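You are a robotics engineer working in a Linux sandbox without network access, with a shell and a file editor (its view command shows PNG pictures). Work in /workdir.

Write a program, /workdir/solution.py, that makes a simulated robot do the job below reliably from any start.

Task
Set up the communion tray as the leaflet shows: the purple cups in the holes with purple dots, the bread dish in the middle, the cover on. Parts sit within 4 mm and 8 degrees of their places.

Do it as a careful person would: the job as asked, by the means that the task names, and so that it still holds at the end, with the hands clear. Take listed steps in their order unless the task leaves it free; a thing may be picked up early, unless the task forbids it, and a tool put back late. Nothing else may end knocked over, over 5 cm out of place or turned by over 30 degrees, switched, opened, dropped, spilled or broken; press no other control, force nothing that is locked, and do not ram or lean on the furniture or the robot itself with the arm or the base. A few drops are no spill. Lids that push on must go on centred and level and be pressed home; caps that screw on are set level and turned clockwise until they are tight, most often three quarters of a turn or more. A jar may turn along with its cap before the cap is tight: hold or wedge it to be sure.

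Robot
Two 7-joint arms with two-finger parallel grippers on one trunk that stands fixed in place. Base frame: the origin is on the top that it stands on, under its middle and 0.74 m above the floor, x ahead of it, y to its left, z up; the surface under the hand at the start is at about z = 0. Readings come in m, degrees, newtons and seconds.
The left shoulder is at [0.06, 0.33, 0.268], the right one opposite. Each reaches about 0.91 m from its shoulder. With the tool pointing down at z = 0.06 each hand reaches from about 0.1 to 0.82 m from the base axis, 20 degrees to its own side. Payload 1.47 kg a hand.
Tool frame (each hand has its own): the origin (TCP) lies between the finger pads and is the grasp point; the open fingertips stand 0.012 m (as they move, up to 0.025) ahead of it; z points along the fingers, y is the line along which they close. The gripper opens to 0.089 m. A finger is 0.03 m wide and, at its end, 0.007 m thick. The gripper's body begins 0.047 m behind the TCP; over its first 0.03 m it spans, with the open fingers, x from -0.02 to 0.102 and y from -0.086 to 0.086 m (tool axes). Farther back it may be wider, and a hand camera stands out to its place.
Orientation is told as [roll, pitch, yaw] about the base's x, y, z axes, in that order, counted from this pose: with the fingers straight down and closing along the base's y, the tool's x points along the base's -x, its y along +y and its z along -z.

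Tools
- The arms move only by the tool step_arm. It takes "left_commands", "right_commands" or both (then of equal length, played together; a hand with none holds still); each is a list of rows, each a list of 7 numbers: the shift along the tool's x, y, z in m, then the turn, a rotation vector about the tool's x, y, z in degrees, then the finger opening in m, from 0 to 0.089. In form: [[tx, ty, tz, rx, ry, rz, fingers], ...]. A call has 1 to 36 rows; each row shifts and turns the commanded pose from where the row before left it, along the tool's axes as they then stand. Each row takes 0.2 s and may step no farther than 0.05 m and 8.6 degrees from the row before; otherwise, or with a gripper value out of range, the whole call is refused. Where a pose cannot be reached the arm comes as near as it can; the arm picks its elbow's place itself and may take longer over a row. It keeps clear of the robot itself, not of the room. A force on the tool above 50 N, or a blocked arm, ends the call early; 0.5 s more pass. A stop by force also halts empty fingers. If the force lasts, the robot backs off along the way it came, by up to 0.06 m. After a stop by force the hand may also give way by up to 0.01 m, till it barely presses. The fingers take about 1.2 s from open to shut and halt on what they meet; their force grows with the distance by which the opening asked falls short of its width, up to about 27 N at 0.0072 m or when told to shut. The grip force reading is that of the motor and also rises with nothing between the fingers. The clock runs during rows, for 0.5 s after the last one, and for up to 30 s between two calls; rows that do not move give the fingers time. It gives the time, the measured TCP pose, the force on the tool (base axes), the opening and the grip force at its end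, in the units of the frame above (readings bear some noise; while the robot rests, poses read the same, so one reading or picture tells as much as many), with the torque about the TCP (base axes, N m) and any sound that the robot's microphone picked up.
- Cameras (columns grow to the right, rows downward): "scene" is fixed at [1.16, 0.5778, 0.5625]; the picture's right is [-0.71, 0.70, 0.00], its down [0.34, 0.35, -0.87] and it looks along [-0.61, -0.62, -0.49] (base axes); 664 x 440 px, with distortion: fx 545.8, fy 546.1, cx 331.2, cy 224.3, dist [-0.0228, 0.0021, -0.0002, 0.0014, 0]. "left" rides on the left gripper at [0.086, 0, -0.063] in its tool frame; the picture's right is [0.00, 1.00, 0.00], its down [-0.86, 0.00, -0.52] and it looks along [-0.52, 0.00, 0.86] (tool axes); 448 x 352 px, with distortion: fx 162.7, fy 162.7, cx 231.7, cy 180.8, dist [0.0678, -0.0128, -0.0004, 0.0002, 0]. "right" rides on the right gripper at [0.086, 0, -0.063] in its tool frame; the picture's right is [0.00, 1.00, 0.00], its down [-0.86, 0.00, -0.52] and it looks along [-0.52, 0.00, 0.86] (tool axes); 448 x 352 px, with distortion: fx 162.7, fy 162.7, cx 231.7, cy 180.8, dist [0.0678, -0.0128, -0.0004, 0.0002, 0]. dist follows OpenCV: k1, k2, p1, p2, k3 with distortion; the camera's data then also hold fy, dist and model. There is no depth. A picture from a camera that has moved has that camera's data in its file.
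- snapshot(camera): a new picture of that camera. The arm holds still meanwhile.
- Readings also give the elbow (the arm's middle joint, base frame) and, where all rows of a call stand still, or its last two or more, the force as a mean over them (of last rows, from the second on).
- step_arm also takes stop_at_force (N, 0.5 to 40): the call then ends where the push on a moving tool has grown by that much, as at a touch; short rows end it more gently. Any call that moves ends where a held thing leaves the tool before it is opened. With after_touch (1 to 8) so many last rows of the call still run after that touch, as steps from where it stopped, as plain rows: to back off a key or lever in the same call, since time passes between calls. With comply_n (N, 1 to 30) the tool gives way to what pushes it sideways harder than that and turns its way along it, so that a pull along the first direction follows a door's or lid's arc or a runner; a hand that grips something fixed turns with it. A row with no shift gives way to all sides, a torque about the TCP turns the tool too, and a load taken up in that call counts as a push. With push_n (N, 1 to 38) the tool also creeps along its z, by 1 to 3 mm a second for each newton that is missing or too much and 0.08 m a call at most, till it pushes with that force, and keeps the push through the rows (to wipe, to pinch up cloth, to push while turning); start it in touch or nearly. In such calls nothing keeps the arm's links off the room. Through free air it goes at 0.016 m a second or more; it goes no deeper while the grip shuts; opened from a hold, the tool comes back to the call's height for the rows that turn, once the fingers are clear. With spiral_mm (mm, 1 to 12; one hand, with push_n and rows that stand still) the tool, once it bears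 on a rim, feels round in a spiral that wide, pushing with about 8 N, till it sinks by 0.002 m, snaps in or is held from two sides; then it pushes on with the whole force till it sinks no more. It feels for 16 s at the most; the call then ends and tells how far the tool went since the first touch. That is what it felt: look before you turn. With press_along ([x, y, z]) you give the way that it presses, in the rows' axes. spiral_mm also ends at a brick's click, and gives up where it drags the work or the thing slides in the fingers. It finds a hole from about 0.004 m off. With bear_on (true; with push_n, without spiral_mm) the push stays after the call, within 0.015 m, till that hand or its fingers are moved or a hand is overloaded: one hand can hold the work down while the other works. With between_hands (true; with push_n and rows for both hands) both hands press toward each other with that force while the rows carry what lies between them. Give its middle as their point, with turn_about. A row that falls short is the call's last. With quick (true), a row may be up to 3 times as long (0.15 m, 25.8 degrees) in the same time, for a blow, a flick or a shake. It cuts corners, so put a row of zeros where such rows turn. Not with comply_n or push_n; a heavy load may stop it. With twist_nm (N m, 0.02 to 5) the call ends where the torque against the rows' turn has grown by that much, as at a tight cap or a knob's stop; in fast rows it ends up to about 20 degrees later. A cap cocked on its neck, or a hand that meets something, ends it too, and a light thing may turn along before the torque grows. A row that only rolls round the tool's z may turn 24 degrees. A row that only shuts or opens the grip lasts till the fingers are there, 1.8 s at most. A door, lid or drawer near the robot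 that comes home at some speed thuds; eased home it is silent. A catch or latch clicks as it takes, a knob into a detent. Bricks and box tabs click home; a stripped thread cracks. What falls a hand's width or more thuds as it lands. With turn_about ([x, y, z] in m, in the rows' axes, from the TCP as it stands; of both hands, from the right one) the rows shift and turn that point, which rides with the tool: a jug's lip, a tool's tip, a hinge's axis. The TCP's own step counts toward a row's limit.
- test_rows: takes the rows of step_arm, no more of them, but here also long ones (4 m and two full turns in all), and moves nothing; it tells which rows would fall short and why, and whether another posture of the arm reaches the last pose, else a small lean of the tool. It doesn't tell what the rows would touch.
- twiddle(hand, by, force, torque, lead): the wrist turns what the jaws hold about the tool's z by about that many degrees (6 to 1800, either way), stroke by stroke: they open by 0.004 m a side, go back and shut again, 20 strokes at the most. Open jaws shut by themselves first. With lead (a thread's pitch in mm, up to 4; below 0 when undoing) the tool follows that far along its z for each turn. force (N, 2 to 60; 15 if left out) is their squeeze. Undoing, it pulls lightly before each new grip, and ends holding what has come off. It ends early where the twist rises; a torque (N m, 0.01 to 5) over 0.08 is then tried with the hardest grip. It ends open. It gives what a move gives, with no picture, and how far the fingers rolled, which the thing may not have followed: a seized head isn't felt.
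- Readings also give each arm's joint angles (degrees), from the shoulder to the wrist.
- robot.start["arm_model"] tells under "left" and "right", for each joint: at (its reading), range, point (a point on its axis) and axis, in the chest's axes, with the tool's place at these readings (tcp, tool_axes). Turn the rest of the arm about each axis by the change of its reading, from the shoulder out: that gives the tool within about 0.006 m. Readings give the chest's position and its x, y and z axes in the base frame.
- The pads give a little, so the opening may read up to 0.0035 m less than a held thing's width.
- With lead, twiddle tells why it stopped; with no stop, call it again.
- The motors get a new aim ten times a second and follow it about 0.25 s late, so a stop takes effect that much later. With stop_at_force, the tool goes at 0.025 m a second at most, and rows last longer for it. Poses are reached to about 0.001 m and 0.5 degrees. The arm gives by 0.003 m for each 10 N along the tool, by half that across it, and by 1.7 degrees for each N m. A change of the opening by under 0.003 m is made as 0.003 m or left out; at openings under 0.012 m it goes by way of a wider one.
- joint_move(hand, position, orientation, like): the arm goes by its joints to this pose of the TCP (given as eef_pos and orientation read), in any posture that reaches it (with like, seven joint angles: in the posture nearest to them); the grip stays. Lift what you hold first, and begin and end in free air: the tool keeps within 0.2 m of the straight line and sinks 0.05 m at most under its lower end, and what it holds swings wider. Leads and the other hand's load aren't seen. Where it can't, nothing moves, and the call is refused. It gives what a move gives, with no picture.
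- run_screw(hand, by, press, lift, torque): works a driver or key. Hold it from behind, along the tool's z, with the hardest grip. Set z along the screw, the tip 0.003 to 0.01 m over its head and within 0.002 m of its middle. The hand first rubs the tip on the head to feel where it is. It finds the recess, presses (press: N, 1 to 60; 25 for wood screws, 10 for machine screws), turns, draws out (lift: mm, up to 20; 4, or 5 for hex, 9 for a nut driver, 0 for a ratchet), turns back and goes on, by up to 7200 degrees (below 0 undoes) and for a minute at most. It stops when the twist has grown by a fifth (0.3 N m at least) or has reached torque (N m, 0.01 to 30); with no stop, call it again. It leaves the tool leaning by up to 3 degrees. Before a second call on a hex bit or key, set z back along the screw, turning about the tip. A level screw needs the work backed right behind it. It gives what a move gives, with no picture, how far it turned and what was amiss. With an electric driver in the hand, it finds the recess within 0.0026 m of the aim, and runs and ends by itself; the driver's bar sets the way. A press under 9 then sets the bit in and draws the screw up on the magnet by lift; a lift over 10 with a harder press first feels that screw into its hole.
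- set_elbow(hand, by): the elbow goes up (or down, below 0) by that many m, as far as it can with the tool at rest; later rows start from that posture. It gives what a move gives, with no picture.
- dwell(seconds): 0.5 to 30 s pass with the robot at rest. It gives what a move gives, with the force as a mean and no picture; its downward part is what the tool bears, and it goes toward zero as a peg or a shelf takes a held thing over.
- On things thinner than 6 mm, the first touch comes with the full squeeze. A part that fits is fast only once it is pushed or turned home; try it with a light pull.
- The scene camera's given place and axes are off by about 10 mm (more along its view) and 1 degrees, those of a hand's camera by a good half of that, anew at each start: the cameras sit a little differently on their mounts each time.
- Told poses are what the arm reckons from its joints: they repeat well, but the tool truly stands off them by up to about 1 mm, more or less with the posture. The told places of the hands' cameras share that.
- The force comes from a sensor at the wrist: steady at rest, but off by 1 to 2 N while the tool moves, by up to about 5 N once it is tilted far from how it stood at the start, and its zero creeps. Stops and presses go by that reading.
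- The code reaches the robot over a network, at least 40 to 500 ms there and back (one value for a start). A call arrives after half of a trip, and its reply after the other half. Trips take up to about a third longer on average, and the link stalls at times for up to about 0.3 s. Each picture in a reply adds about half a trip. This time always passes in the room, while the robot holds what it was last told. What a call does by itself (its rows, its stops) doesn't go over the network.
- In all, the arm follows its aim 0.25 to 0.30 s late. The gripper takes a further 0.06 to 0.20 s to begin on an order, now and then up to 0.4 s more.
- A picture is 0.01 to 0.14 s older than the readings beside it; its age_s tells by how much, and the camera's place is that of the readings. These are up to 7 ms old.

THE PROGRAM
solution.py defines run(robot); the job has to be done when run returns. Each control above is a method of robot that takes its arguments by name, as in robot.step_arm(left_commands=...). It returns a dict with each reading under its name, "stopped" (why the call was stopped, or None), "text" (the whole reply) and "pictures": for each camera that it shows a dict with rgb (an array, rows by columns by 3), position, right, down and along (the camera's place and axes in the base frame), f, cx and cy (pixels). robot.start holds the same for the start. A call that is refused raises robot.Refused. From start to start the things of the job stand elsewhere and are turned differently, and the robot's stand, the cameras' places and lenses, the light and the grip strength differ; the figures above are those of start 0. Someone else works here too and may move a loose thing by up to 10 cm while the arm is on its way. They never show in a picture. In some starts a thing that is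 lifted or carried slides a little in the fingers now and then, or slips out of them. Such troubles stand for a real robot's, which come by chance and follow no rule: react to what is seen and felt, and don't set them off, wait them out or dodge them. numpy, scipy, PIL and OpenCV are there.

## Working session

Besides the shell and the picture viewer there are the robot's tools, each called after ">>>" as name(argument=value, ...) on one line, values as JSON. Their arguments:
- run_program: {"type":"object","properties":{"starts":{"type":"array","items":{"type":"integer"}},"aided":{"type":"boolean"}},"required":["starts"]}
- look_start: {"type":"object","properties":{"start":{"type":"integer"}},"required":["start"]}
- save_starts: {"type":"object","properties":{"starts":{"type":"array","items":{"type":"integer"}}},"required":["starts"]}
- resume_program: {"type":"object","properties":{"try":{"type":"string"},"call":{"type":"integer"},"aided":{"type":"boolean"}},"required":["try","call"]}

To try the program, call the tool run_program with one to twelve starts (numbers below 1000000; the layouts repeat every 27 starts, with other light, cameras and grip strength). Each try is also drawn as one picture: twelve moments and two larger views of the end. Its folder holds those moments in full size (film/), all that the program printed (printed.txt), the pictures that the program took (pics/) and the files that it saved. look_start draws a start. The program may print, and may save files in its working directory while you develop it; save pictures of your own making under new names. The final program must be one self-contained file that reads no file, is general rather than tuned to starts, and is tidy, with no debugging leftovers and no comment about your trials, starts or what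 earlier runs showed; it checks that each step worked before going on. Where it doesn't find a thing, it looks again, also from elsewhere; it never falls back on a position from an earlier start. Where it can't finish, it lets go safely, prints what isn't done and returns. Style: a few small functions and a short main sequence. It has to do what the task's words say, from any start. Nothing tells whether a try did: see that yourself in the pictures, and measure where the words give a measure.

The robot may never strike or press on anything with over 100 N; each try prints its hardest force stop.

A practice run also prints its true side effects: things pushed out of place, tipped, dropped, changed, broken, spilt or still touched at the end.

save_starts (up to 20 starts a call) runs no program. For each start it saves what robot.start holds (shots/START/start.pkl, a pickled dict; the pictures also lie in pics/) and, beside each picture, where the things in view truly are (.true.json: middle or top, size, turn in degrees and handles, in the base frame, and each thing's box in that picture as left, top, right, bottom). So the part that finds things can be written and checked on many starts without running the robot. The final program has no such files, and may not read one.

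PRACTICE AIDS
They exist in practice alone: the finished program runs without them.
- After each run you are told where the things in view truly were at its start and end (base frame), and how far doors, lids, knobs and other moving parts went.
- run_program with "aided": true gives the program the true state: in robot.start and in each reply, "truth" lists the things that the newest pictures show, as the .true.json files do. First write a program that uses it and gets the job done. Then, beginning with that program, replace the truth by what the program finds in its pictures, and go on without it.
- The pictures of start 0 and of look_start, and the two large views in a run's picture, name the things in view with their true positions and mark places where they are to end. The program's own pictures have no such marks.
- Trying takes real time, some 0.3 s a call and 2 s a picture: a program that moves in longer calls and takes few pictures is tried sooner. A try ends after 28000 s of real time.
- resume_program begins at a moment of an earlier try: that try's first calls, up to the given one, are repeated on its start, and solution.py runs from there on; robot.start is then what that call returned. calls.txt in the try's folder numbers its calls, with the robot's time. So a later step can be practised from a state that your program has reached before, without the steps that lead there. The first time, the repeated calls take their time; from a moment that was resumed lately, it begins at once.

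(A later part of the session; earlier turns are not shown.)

View /workdir/v/m0.png

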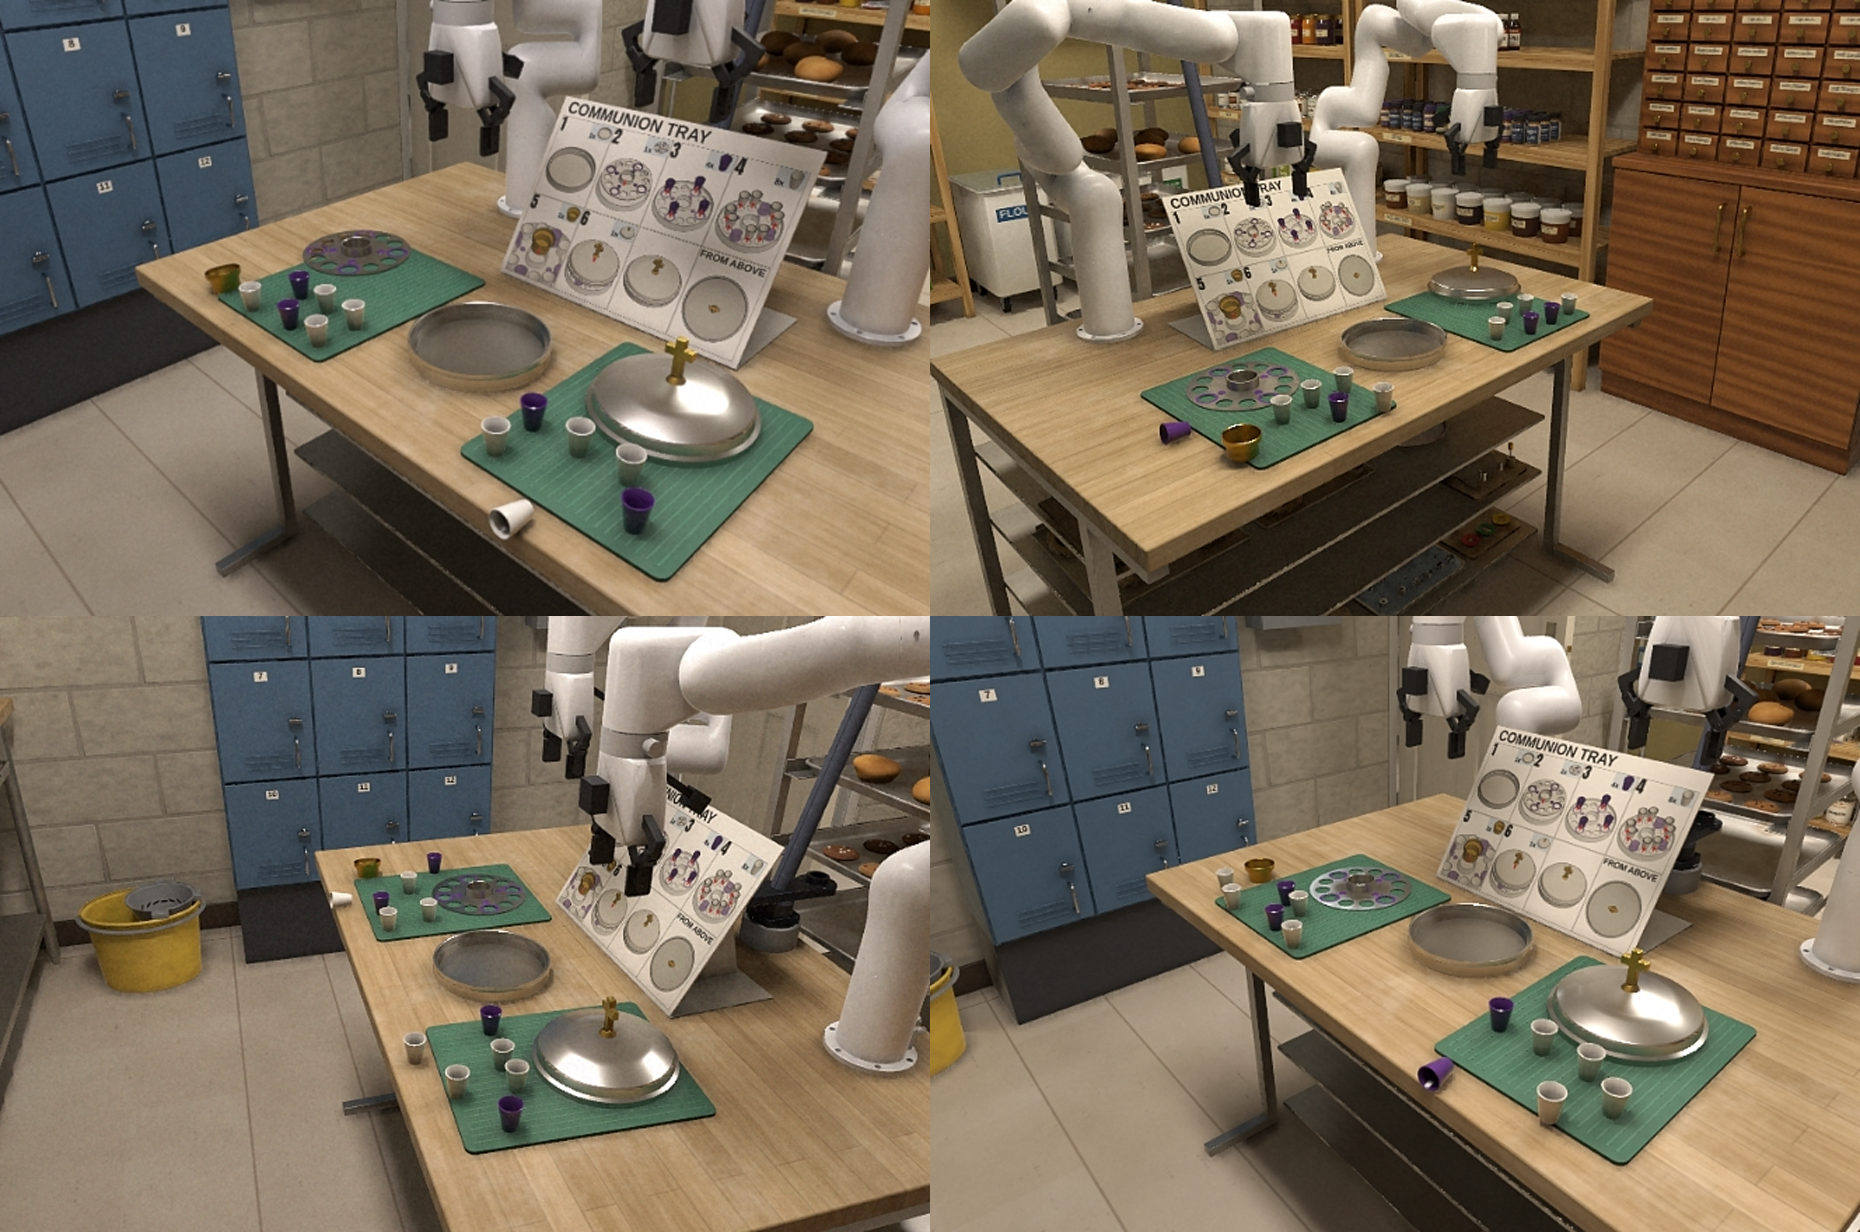

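View /workdir/v/m1.png

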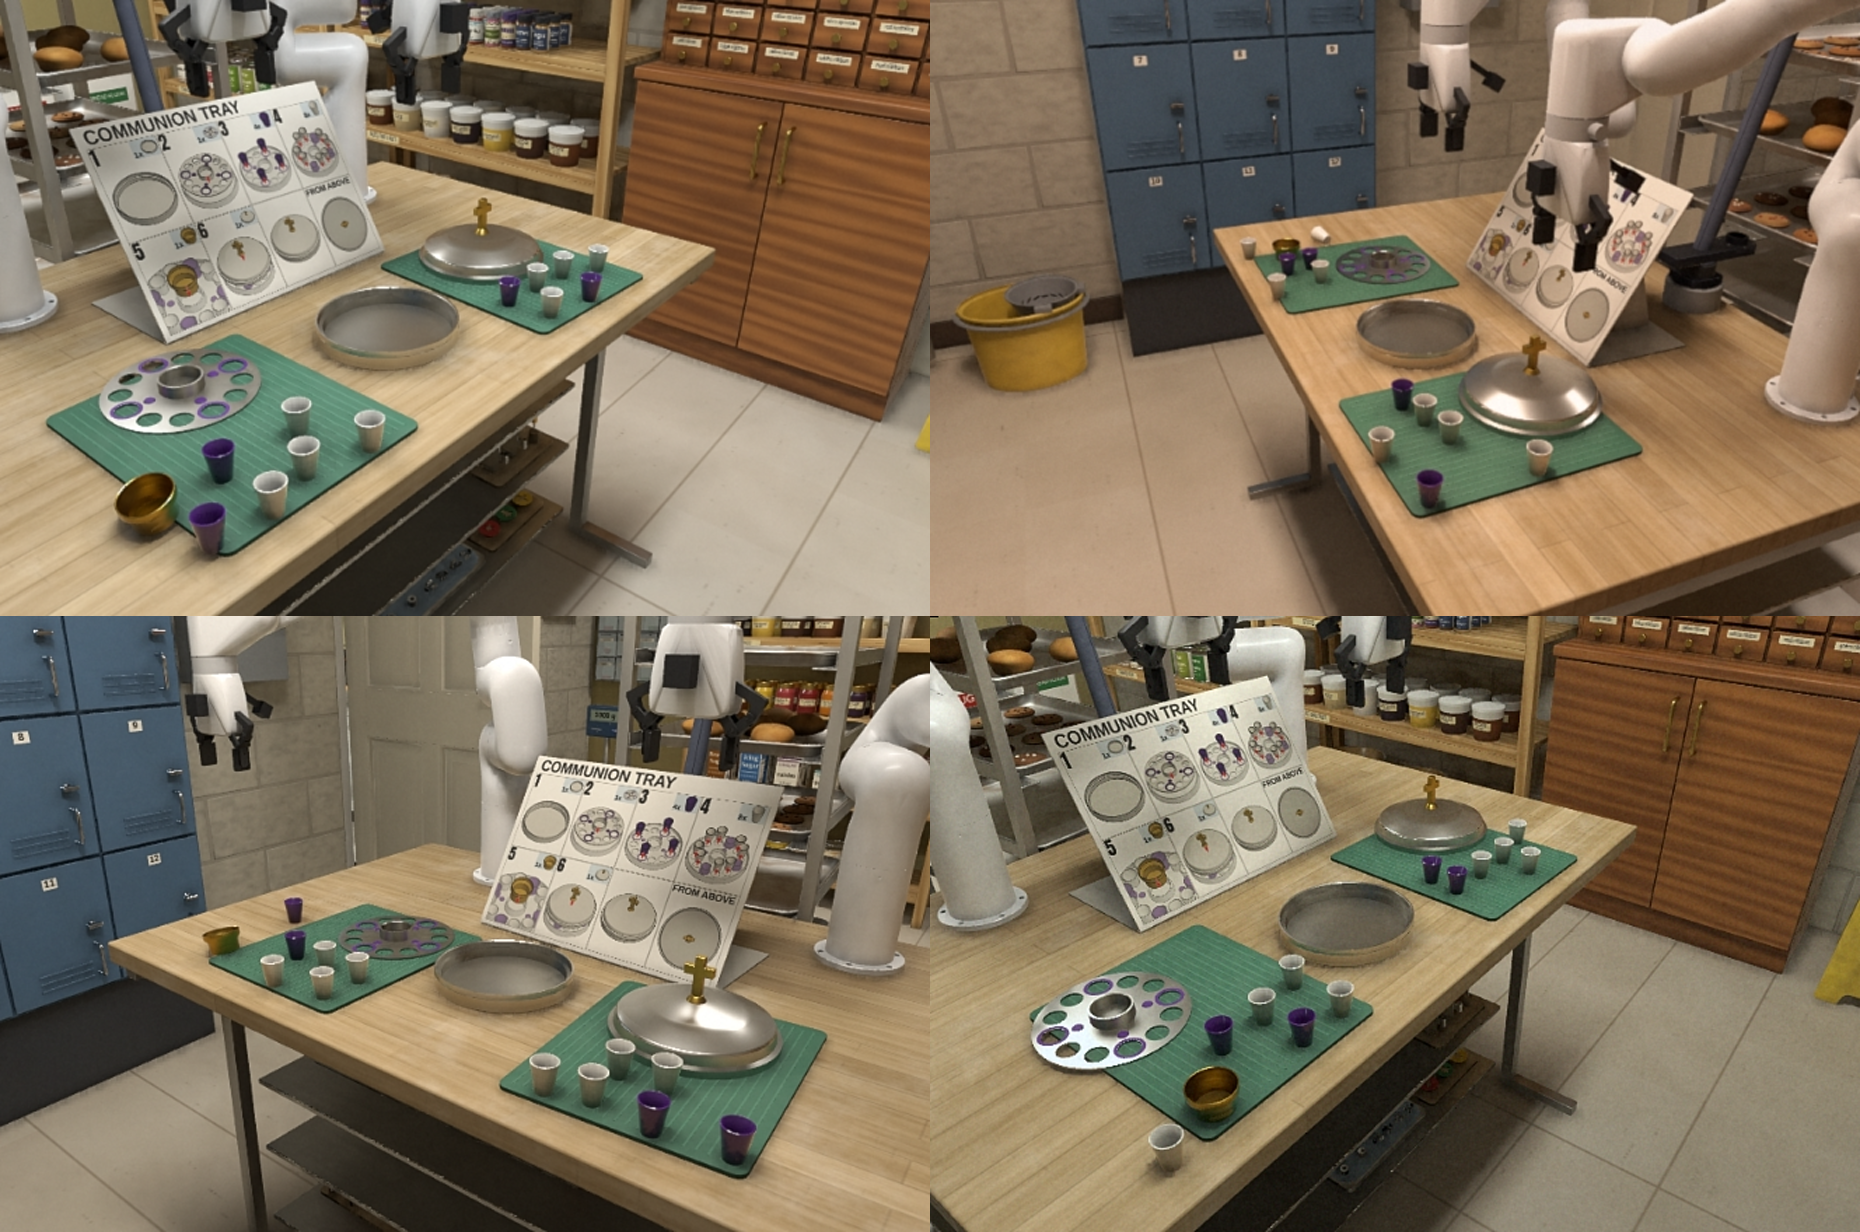

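View /workdir/v/m2.png

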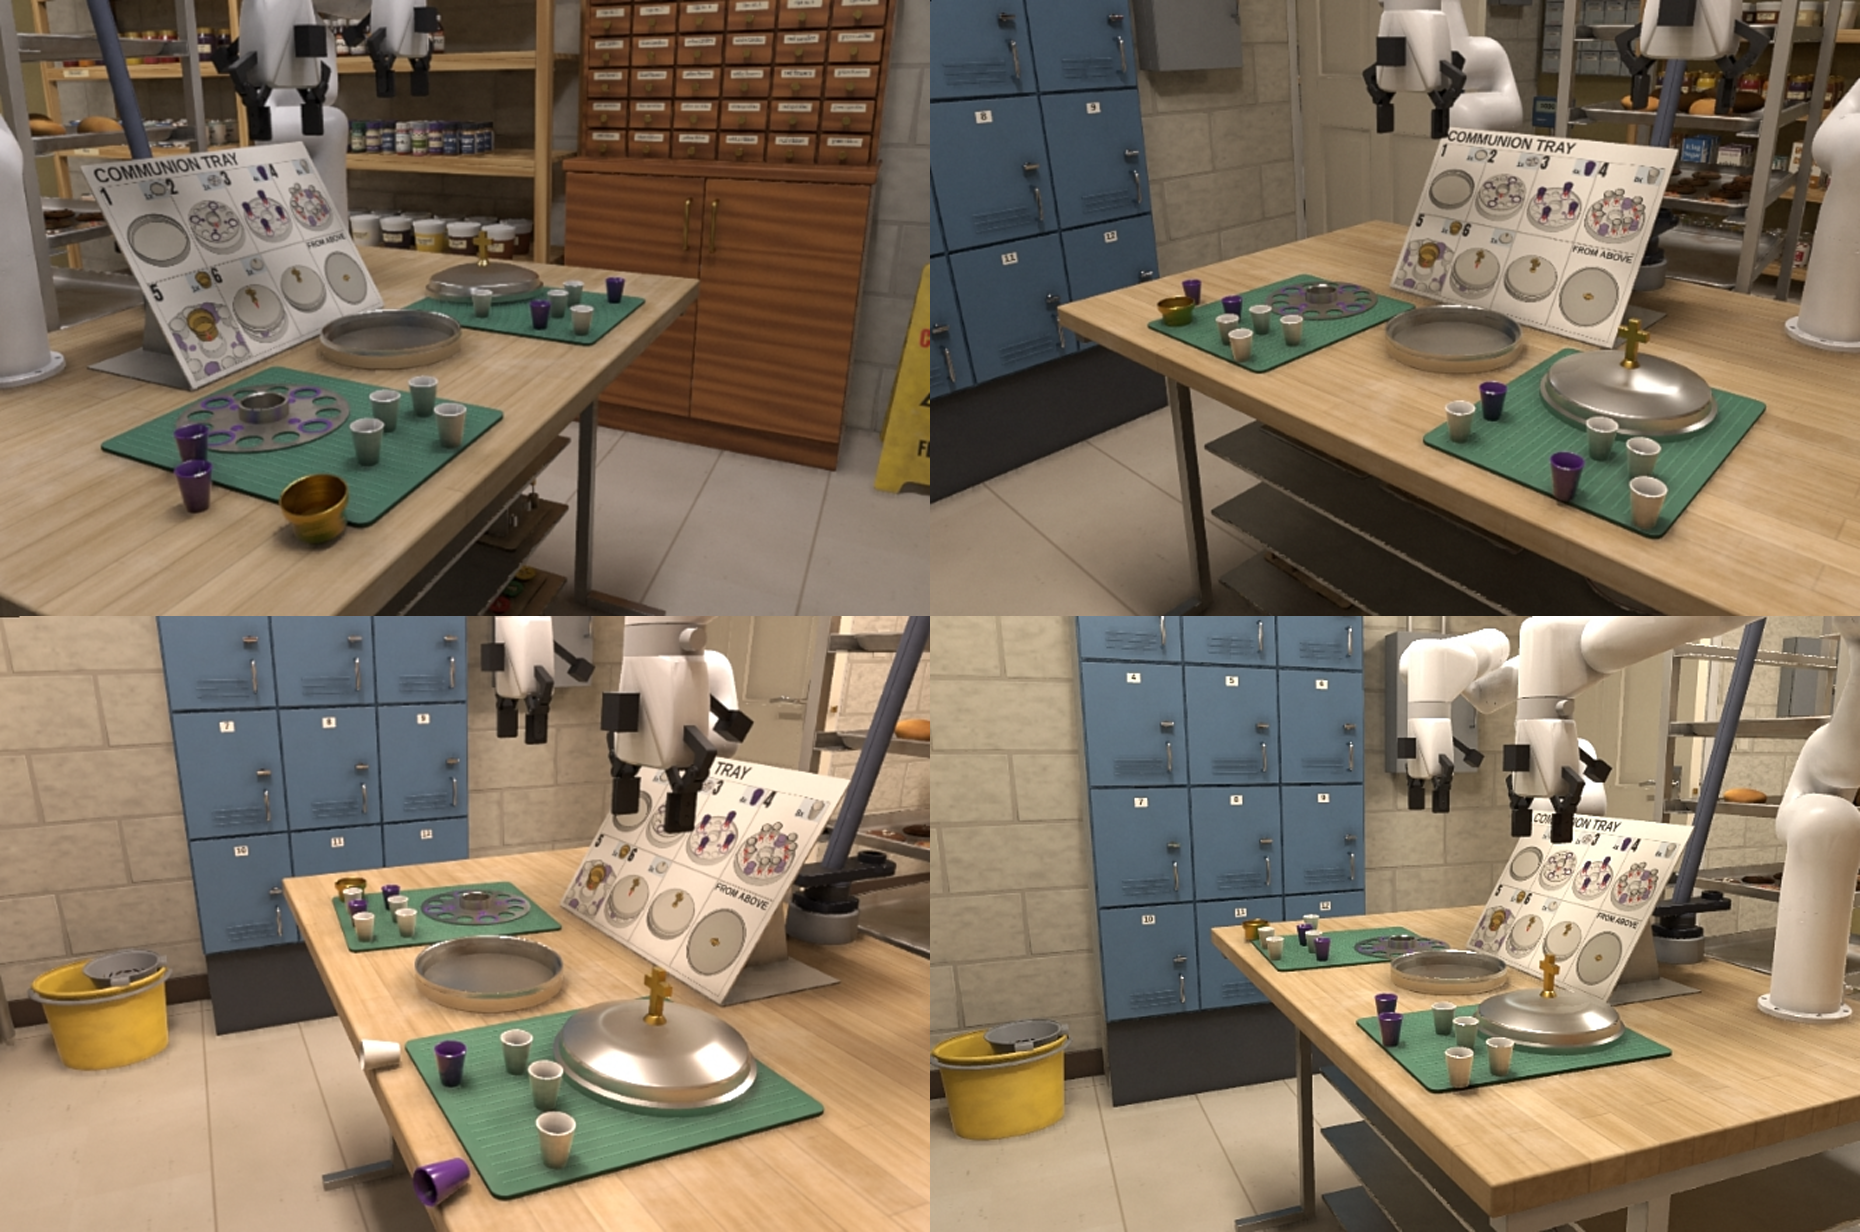

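View /workdir/v/m3.png

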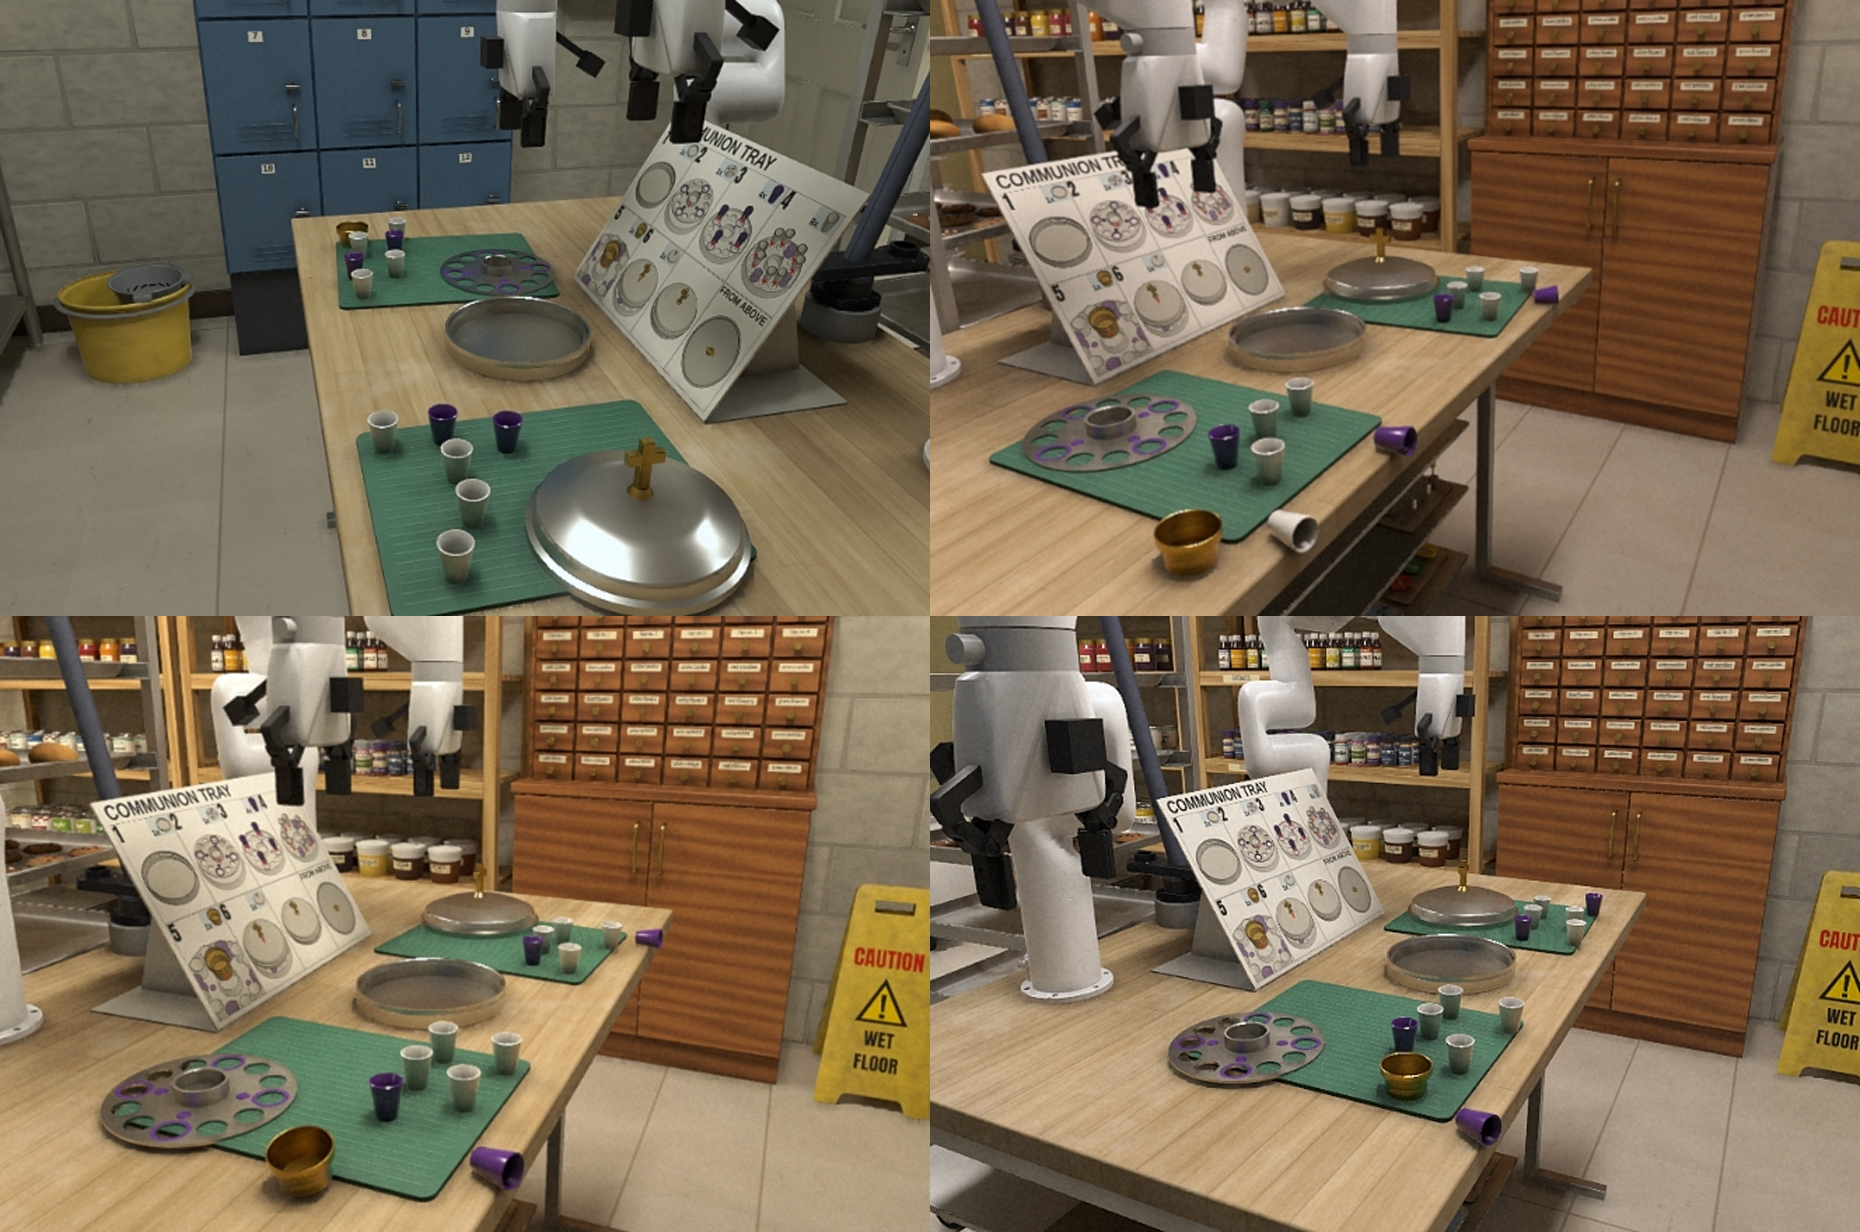

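>>> look_start(start=13)

```text
clock: 0.0
left_eef_pos: [0.4683, 0.2275, 0.2436]
left_orientation: [0.1, -0.1, 0.1]
left_ft_force: [0.0, 0.0, 0.0]
left_torque: [0.0, 0.0, 0.0]
left_finger_gap: 0.0887
left_finger_force: 0.0
left_joint angles: [81.6, -21.8, -60.4, 124.2, -20.4, 68.2, -148.9]
left_elbow: [0.0929, 0.42, 0.55]
right_eef_pos: [0.4268, -0.1781, 0.2511]
right_orientation: [0.1, 0.1, 0.0]
right_ft_force: [0.0, 0.0, 0.0]
right_torque: [0.0, 0.0, 0.0]
right_finger_gap: 0.0887
right_finger_force: 0.0
right_joint angles: [82.2, -25.5, -52.1, 127.5, -21.0, 70.2, -139.5]
right_elbow: [0.0881, -0.4319, 0.5459]
chest position: [-0.0, 0.0, 0.268]
chest axes: [[1.0, 0.0004, 0.0], [-0.0004, 1.0, 0.0], [0.0, 0.0, 1.0]]
pictures: runs/003_start13/pics/000_scene.png, runs/003_start13/pics/000_right.png, runs/003_start13/pics/000_left.png
```

View /workdir/runs/003_start13/pics/000_scene.png

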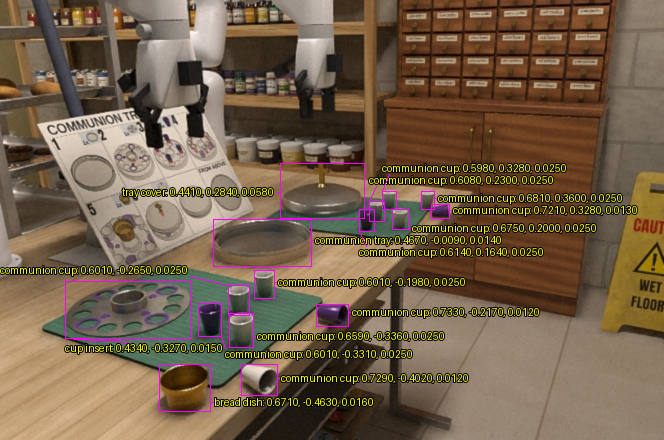

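```bash
cd /workdir; python3 -c "
import cv2,numpy as np,json,pickle
ims=[]
for i in [0,1,4,7,13,14]:
  for c in ['right','left']:
    ims.append(cv2.imread(f'shots/{i}/pics/000_{c}.png'))
cv2.imwrite('v/a.png',np.vstack([np.hstack(ims[k*4:k*4+4]) for k in range(3)]))
for i in range(20):
    t=json.load(open(f'shots/{i}/pics/000_scene.true.json'))['things']
    s=pickle.load(open(f'shots/{i}/start.pkl','rb'))
    print(i,s['left_eef_pos'],s['left_orientation'],s['right_eef_pos'],s['right_orientation'],s['chest position'], s['pictures']['left']['dist'], s['pictures']['left']['cx'])
    print('    ',[(o['centre'][0],o['centre'][1],o['centre'][2]) for o in t if o['name']=='communion cup'])
"
```

```text
0 [0.366, 0.142, 0.3432] [0.0, -0.1, 0.1] [0.4434, -0.1333, 0.2616] [0.0, 0.0, 0.0] [0.0001, 0.0, 0.2681] [ 0.0678 -0.0128 -0.0004  0.0002  0.    ] 231.7
     [(0.668, -0.259, 0.025), (0.668, -0.192, 0.025), (0.677, -0.345, 0.025), (0.604, -0.325, 0.025), (0.604, -0.192, 0.025), (0.604, -0.259, 0.025), (0.654, 0.314, 0.025), (0.665, 0.138, 0.025), (0.731, 0.223, 0.012), (0.601, 0.138, 0.025), (0.601, 0.205, 0.025), (0.601, 0.271, 0.025)]
1 [0.4696, 0.2807, 0.2919] [0.1, -0.1, -0.1] [0.4268, -0.1786, 0.3037] [0.0, -0.1, 0.0] [-0.0001, -0.0001, 0.2682] [ 0.0678 -0.0128 -0.0004  0.0002  0.    ] 231.7
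     [(0.665, -0.265, 0.025), (0.689, -0.195, 0.025), (0.61, -0.33, 0.025), (0.529, -0.463, 0.013), (0.601, -0.198, 0.025), (0.601, -0.265, 0.025), (0.666, 0.287, 0.025), (0.64, 0.148, 0.025), (0.662, 0.353, 0.025), (0.669, 0.215, 0.025), (0.601, 0.222, 0.025), (0.602, 0.288, 0.025)]
2 [0.4547, 0.2503, 0.2971] [0.0, 0.0, 0.0] [0.3662, -0.1401, 0.3147] [0.0, 0.0, 0.0] [0.0, 0.0002, 0.268] [ 0.0678 -0.0128 -0.0004  0.0002  0.    ] 231.7
     [(0.654, -0.276, 0.025), (0.655, -0.209, 0.025), (0.72, -0.341, 0.013), (0.509, -0.434, 0.025), (0.576, -0.225, 0.025), (0.583, -0.352, 0.025), (0.62, 0.347, 0.025), (0.699, 0.175, 0.019), (0.666, 0.269, 0.025), (0.579, 0.146, 0.025), (0.59, 0.23, 0.025), (0.587, 0.279, 0.025)]
3 [0.362, 0.1495, 0.3437] [0.0, 0.0, 0.1] [0.4043, -0.2258, 0.2822] [0.0, 0.0, 0.0] [0.0, -0.0001, 0.2679] [ 0.0678 -0.0128 -0.0004  0.0002  0.    ] 231.7
     [(0.665, -0.315, 0.025), (0.68, -0.429, 0.025), (0.649, -0.511, 0.019), (0.601, -0.381, 0.025), (0.675, -0.249, 0.025), (0.608, -0.331, 0.025), (0.717, 0.122, 0.013), (0.614, 0.293, 0.025), (0.673, 0.252, 0.025), (0.591, 0.105, 0.025), (0.588, 0.172, 0.025), (0.584, 0.238, 0.025)]
4 [0.4396, 0.1454, 0.2941] [0.1, 0.1, 0.0] [0.3696, -0.1309, 0.3396] [0.1, -0.1, 0.0] [0.0, -0.0002, 0.268] [ 0.0678 -0.0128 -0.0004  0.0002  0.    ] 231.7
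     [(0.673, -0.432, 0.025), (0.68, -0.233, 0.025), (0.662, -0.309, 0.025), (0.6, -0.366, 0.025), (0.681, -0.367, 0.025), (0.601, -0.265, 0.025), (0.675, 0.235, 0.025), (0.659, 0.154, 0.025), (0.629, 0.337, 0.025), (0.592, 0.145, 0.025), (0.596, 0.212, 0.025), (0.6, 0.278, 0.025)]
5 [0.4218, 0.1904, 0.2423] [0.0, -0.1, -0.1] [0.4293, -0.1739, 0.3008] [0.0, 0.0, 0.0] [0.0001, -0.0001, 0.268] [ 0.0678 -0.0128 -0.0004  0.0002  0.    ] 231.7
     [(0.649, -0.37, 0.025), (0.692, -0.284, 0.025), (0.697, -0.489, 0.019), (0.601, -0.381, 0.025), (0.534, -0.518, 0.013), (0.601, -0.315, 0.025), (0.671, 0.333, 0.025), (0.692, 0.231, 0.025), (0.52, 0.329, 0.025), (0.622, 0.132, 0.025), (0.609, 0.18, 0.025), (0.595, 0.229, 0.025)]
6 [0.3599, 0.1547, 0.3236] [0.1, 0.0, -0.1] [0.4493, -0.669, 0.2484] [0.0, 0.0, 0.0] [-0.0001, 0.0001, 0.268] [ 0.0678 -0.0128 -0.0004  0.0002  0.    ] 231.7
     [(0.484, -0.464, 0.019), (0.66, -0.196, 0.025), (0.676, -0.279, 0.025), (0.594, -0.328, 0.025), (0.596, -0.195, 0.025), (0.595, -0.262, 0.025), (0.665, 0.283, 0.025), (0.669, 0.161, 0.025), (0.655, 0.211, 0.025), (0.654, 0.361, 0.025), (0.591, 0.208, 0.025), (0.588, 0.26, 0.025)]
7 [0.4282, 0.175, 0.2806] [0.0, 0.0, 0.1] [0.3707, -0.1257, 0.3447] [0.0, 0.0, 0.0] [-0.0, 0.0001, 0.2681] [ 0.0678 -0.0128 -0.0004  0.0002  0.    ] 231.7
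     [(0.665, -0.265, 0.025), (0.665, -0.198, 0.025), (0.682, -0.469, 0.019), (0.601, -0.331, 0.025), (0.58, -0.192, 0.025), (0.601, -0.265, 0.025), (0.559, 0.147, 0.025), (0.667, 0.269, 0.025), (0.595, 0.355, 0.025), (0.61, 0.142, 0.025), (0.612, 0.209, 0.025), (0.615, 0.275, 0.025)]
8 [0.3378, 0.1987, 0.3455] [0.1, 0.2, 0.0] [0.3721, -0.1213, 0.3033] [0.0, 0.1, 0.0] [0.0001, -0.0, 0.2681] [ 0.0678 -0.0128 -0.0004  0.0002  0.    ] 231.7
     [(0.539, -0.469, 0.019), (0.679, -0.266, 0.025), (0.628, -0.336, 0.025), (0.489, -0.423, 0.025), (0.615, -0.212, 0.025), (0.601, -0.265, 0.025), (0.652, 0.324, 0.025), (0.665, 0.138, 0.025), (0.496, 0.156, 0.025), (0.601, 0.138, 0.025), (0.601, 0.205, 0.025), (0.601, 0.271, 0.025)]
9 [0.3536, 0.1695, 0.3458] [0.1, 0.1, 0.2] [0.4299, -0.1719, 0.2991] [0.1, 0.1, 0.0] [-0.0, -0.0001, 0.2678] [ 0.0678 -0.0128 -0.0004  0.0002  0.    ] 231.7
     [(0.581, -0.512, 0.019), (0.681, -0.261, 0.025), (0.657, -0.32, 0.025), (0.601, -0.381, 0.025), (0.601, -0.248, 0.025), (0.601, -0.315, 0.025), (0.687, 0.227, 0.025), (0.665, 0.088, 0.025), (0.68, 0.303, 0.025), (0.601, 0.088, 0.025), (0.615, 0.271, 0.025), (0.601, 0.221, 0.025)]
10 [0.4334, 0.1623, 0.2511] [0.0, 0.0, 0.0] [0.4277, -0.1762, 0.3035] [0.0, 0.0, 0.1] [0.0001, -0.0001, 0.268] [ 0.0678 -0.0128 -0.0004  0.0002  0.    ] 231.7
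     [(0.655, -0.285, 0.025), (0.661, -0.218, 0.025), (0.65, -0.35, 0.025), (0.586, -0.345, 0.025), (0.597, -0.213, 0.025), (0.591, -0.279, 0.025), (0.725, 0.344, 0.013), (0.725, 0.134, 0.013), (0.63, 0.349, 0.025), (0.67, 0.202, 0.025), (0.601, 0.205, 0.025), (0.601, 0.271, 0.025)]
11 [0.4282, 0.1745, 0.2656] [0.0, 0.0, 0.0] [0.417, -0.2009, 0.2827] [0.0, 0.0, 0.0] [0.0001, 0.0001, 0.2679] [ 0.0678 -0.0128 -0.0004  0.0002  0.    ] 231.7
     [(0.614, -0.231, 0.025), (0.69, -0.272, 0.025), (0.562, -0.448, 0.025), (0.605, -0.36, 0.025), (0.681, -0.362, 0.025), (0.608, -0.294, 0.025), (0.679, 0.223, 0.025), (0.603, 0.363, 0.025), (0.661, 0.373, 0.025), (0.65, 0.143, 0.025), (0.597, 0.213, 0.025), (0.601, 0.279, 0.025)]
12 [0.3748, 0.1152, 0.3375] [0.0, 0.0, 0.0] [0.4326, -0.165, 0.265] [0.0, -0.1, 0.1] [0.0001, 0.0002, 0.2678] [ 0.0678 -0.0128 -0.0004  0.0002  0.    ] 231.7
     [(0.65, -0.305, 0.025), (0.647, -0.235, 0.025), (0.558, -0.452, 0.025), (0.572, -0.392, 0.025), (0.632, -0.394, 0.025), (0.587, -0.3, 0.025), (0.547, 0.18, 0.025), (0.674, 0.152, 0.025), (0.643, 0.349, 0.025), (0.61, 0.152, 0.025), (0.611, 0.219, 0.025), (0.611, 0.285, 0.025)]
13 [0.4683, 0.2275, 0.2436] [0.1, -0.1, 0.1] [0.4268, -0.1781, 0.2511] [0.1, 0.1, 0.0] [-0.0, 0.0, 0.268] [ 0.0678 -0.0128 -0.0004  0.0002  0.    ] 231.7
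     [(0.733, -0.217, 0.012), (0.659, -0.336, 0.025), (0.729, -0.402, 0.012), (0.601, -0.331, 0.025), (0.601, -0.198, 0.025), (0.601, -0.265, 0.025), (0.721, 0.328, 0.013), (0.681, 0.36, 0.025), (0.675, 0.2, 0.025), (0.614, 0.164, 0.025), (0.608, 0.23, 0.025), (0.598, 0.328, 0.025)]
14 [0.4158, 0.2037, 0.2538] [0.0, -0.1, 0.1] [0.4331, -0.1646, 0.2873] [0.1, -0.1, 0.1] [0.0002, 0.0002, 0.268] [ 0.0678 -0.0128 -0.0004  0.0002  0.    ] 231.7
     [(0.726, -0.376, 0.012), (0.673, -0.198, 0.025), (0.661, -0.287, 0.025), (0.601, -0.331, 0.025), (0.601, -0.198, 0.025), (0.601, -0.265, 0.025), (0.731, 0.325, 0.012), (0.651, 0.134, 0.025), (0.682, 0.27, 0.025), (0.593, 0.148, 0.025), (0.591, 0.204, 0.025), (0.606, 0.262, 0.025)]
15 [0.4204, 0.1936, 0.2816] [0.0, 0.0, 0.1] [0.4514, -0.667, 0.2853] [0.0, 0.0, 0.0] [0.0001, -0.0, 0.268] [ 0.0678 -0.0128 -0.0004  0.0002  0.    ] 231.7
     [(0.724, -0.438, 0.013), (0.684, -0.204, 0.025), (0.665, -0.331, 0.025), (0.59, -0.316, 0.025), (0.601, -0.198, 0.025), (0.601, -0.265, 0.025), (0.671, 0.34, 0.025), (0.68, 0.161, 0.025), (0.66, 0.236, 0.025), (0.594, 0.148, 0.025), (0.592, 0.215, 0.025), (0.589, 0.281, 0.025)]
16 [0.4863, 0.284, 0.261] [0.0, -0.1, 0.1] [0.4339, -0.1602, 0.2762] [0.0, 0.3, -0.3] [-0.0, -0.0, 0.268] [ 0.0678 -0.0128 -0.0004  0.0002  0.    ] 231.7
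     [(0.48, -0.45, 0.019), (0.679, -0.222, 0.025), (0.714, -0.367, 0.013), (0.591, -0.342, 0.025), (0.6, -0.209, 0.025), (0.595, -0.276, 0.025), (0.676, 0.213, 0.025), (0.596, 0.358, 0.025), (0.672, 0.358, 0.025), (0.652, 0.293, 0.025), (0.589, 0.208, 0.025), (0.593, 0.274, 0.025)]
17 [0.4113, 0.2114, 0.2902] [0.0, 0.1, 0.1] [0.3711, -0.1252, 0.3353] [0.0, 0.0, 0.0] [0.0, 0.0001, 0.2681] [ 0.0678 -0.0128 -0.0004  0.0002  0.    ] 231.7
     [(0.665, -0.315, 0.025), (0.665, -0.248, 0.025), (0.665, -0.381, 0.025), (0.601, -0.381, 0.025), (0.601, -0.248, 0.025), (0.601, -0.315, 0.025), (0.667, 0.141, 0.025), (0.681, 0.196, 0.025), (0.643, 0.314, 0.025), (0.522, 0.095, 0.025), (0.606, 0.178, 0.025), (0.599, 0.244, 0.025)]
18 [0.3653, 0.1422, 0.3214] [0.0, 0.0, 0.1] [0.4614, -0.1677, 0.2637] [0.0, 0.0, 0.0] [-0.0001, 0.0, 0.268] [ 0.0678 -0.0128 -0.0004  0.0002  0.    ] 231.7
     [(0.665, -0.265, 0.025), (0.615, -0.199, 0.025), (0.73, -0.181, 0.012), (0.601, -0.331, 0.025), (0.61, -0.421, 0.025), (0.601, -0.265, 0.025), (0.495, 0.162, 0.025), (0.65, 0.169, 0.025), (0.68, 0.237, 0.025), (0.7, 0.356, 0.025), (0.601, 0.25, 0.025), (0.601, 0.335, 0.025)]
19 [0.4298, 0.1719, 0.2752] [0.0, 0.0, 0.0] [0.3727, -0.1188, 0.326] [-0.2, 0.0, 0.2] [-0.0, -0.0001, 0.2679] [ 0.0678 -0.0128 -0.0004  0.0002  0.    ] 231.7
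     [(0.507, -0.233, 0.025), (0.665, -0.198, 0.025), (0.599, -0.46, 0.013), (0.569, -0.339, 0.025), (0.601, -0.198, 0.025), (0.601, -0.265, 0.025), (0.665, 0.271, 0.025), (0.592, 0.149, 0.025), (0.665, 0.205, 0.025), (0.671, 0.351, 0.025), (0.611, 0.227, 0.025), (0.604, 0.312, 0.025)]
```

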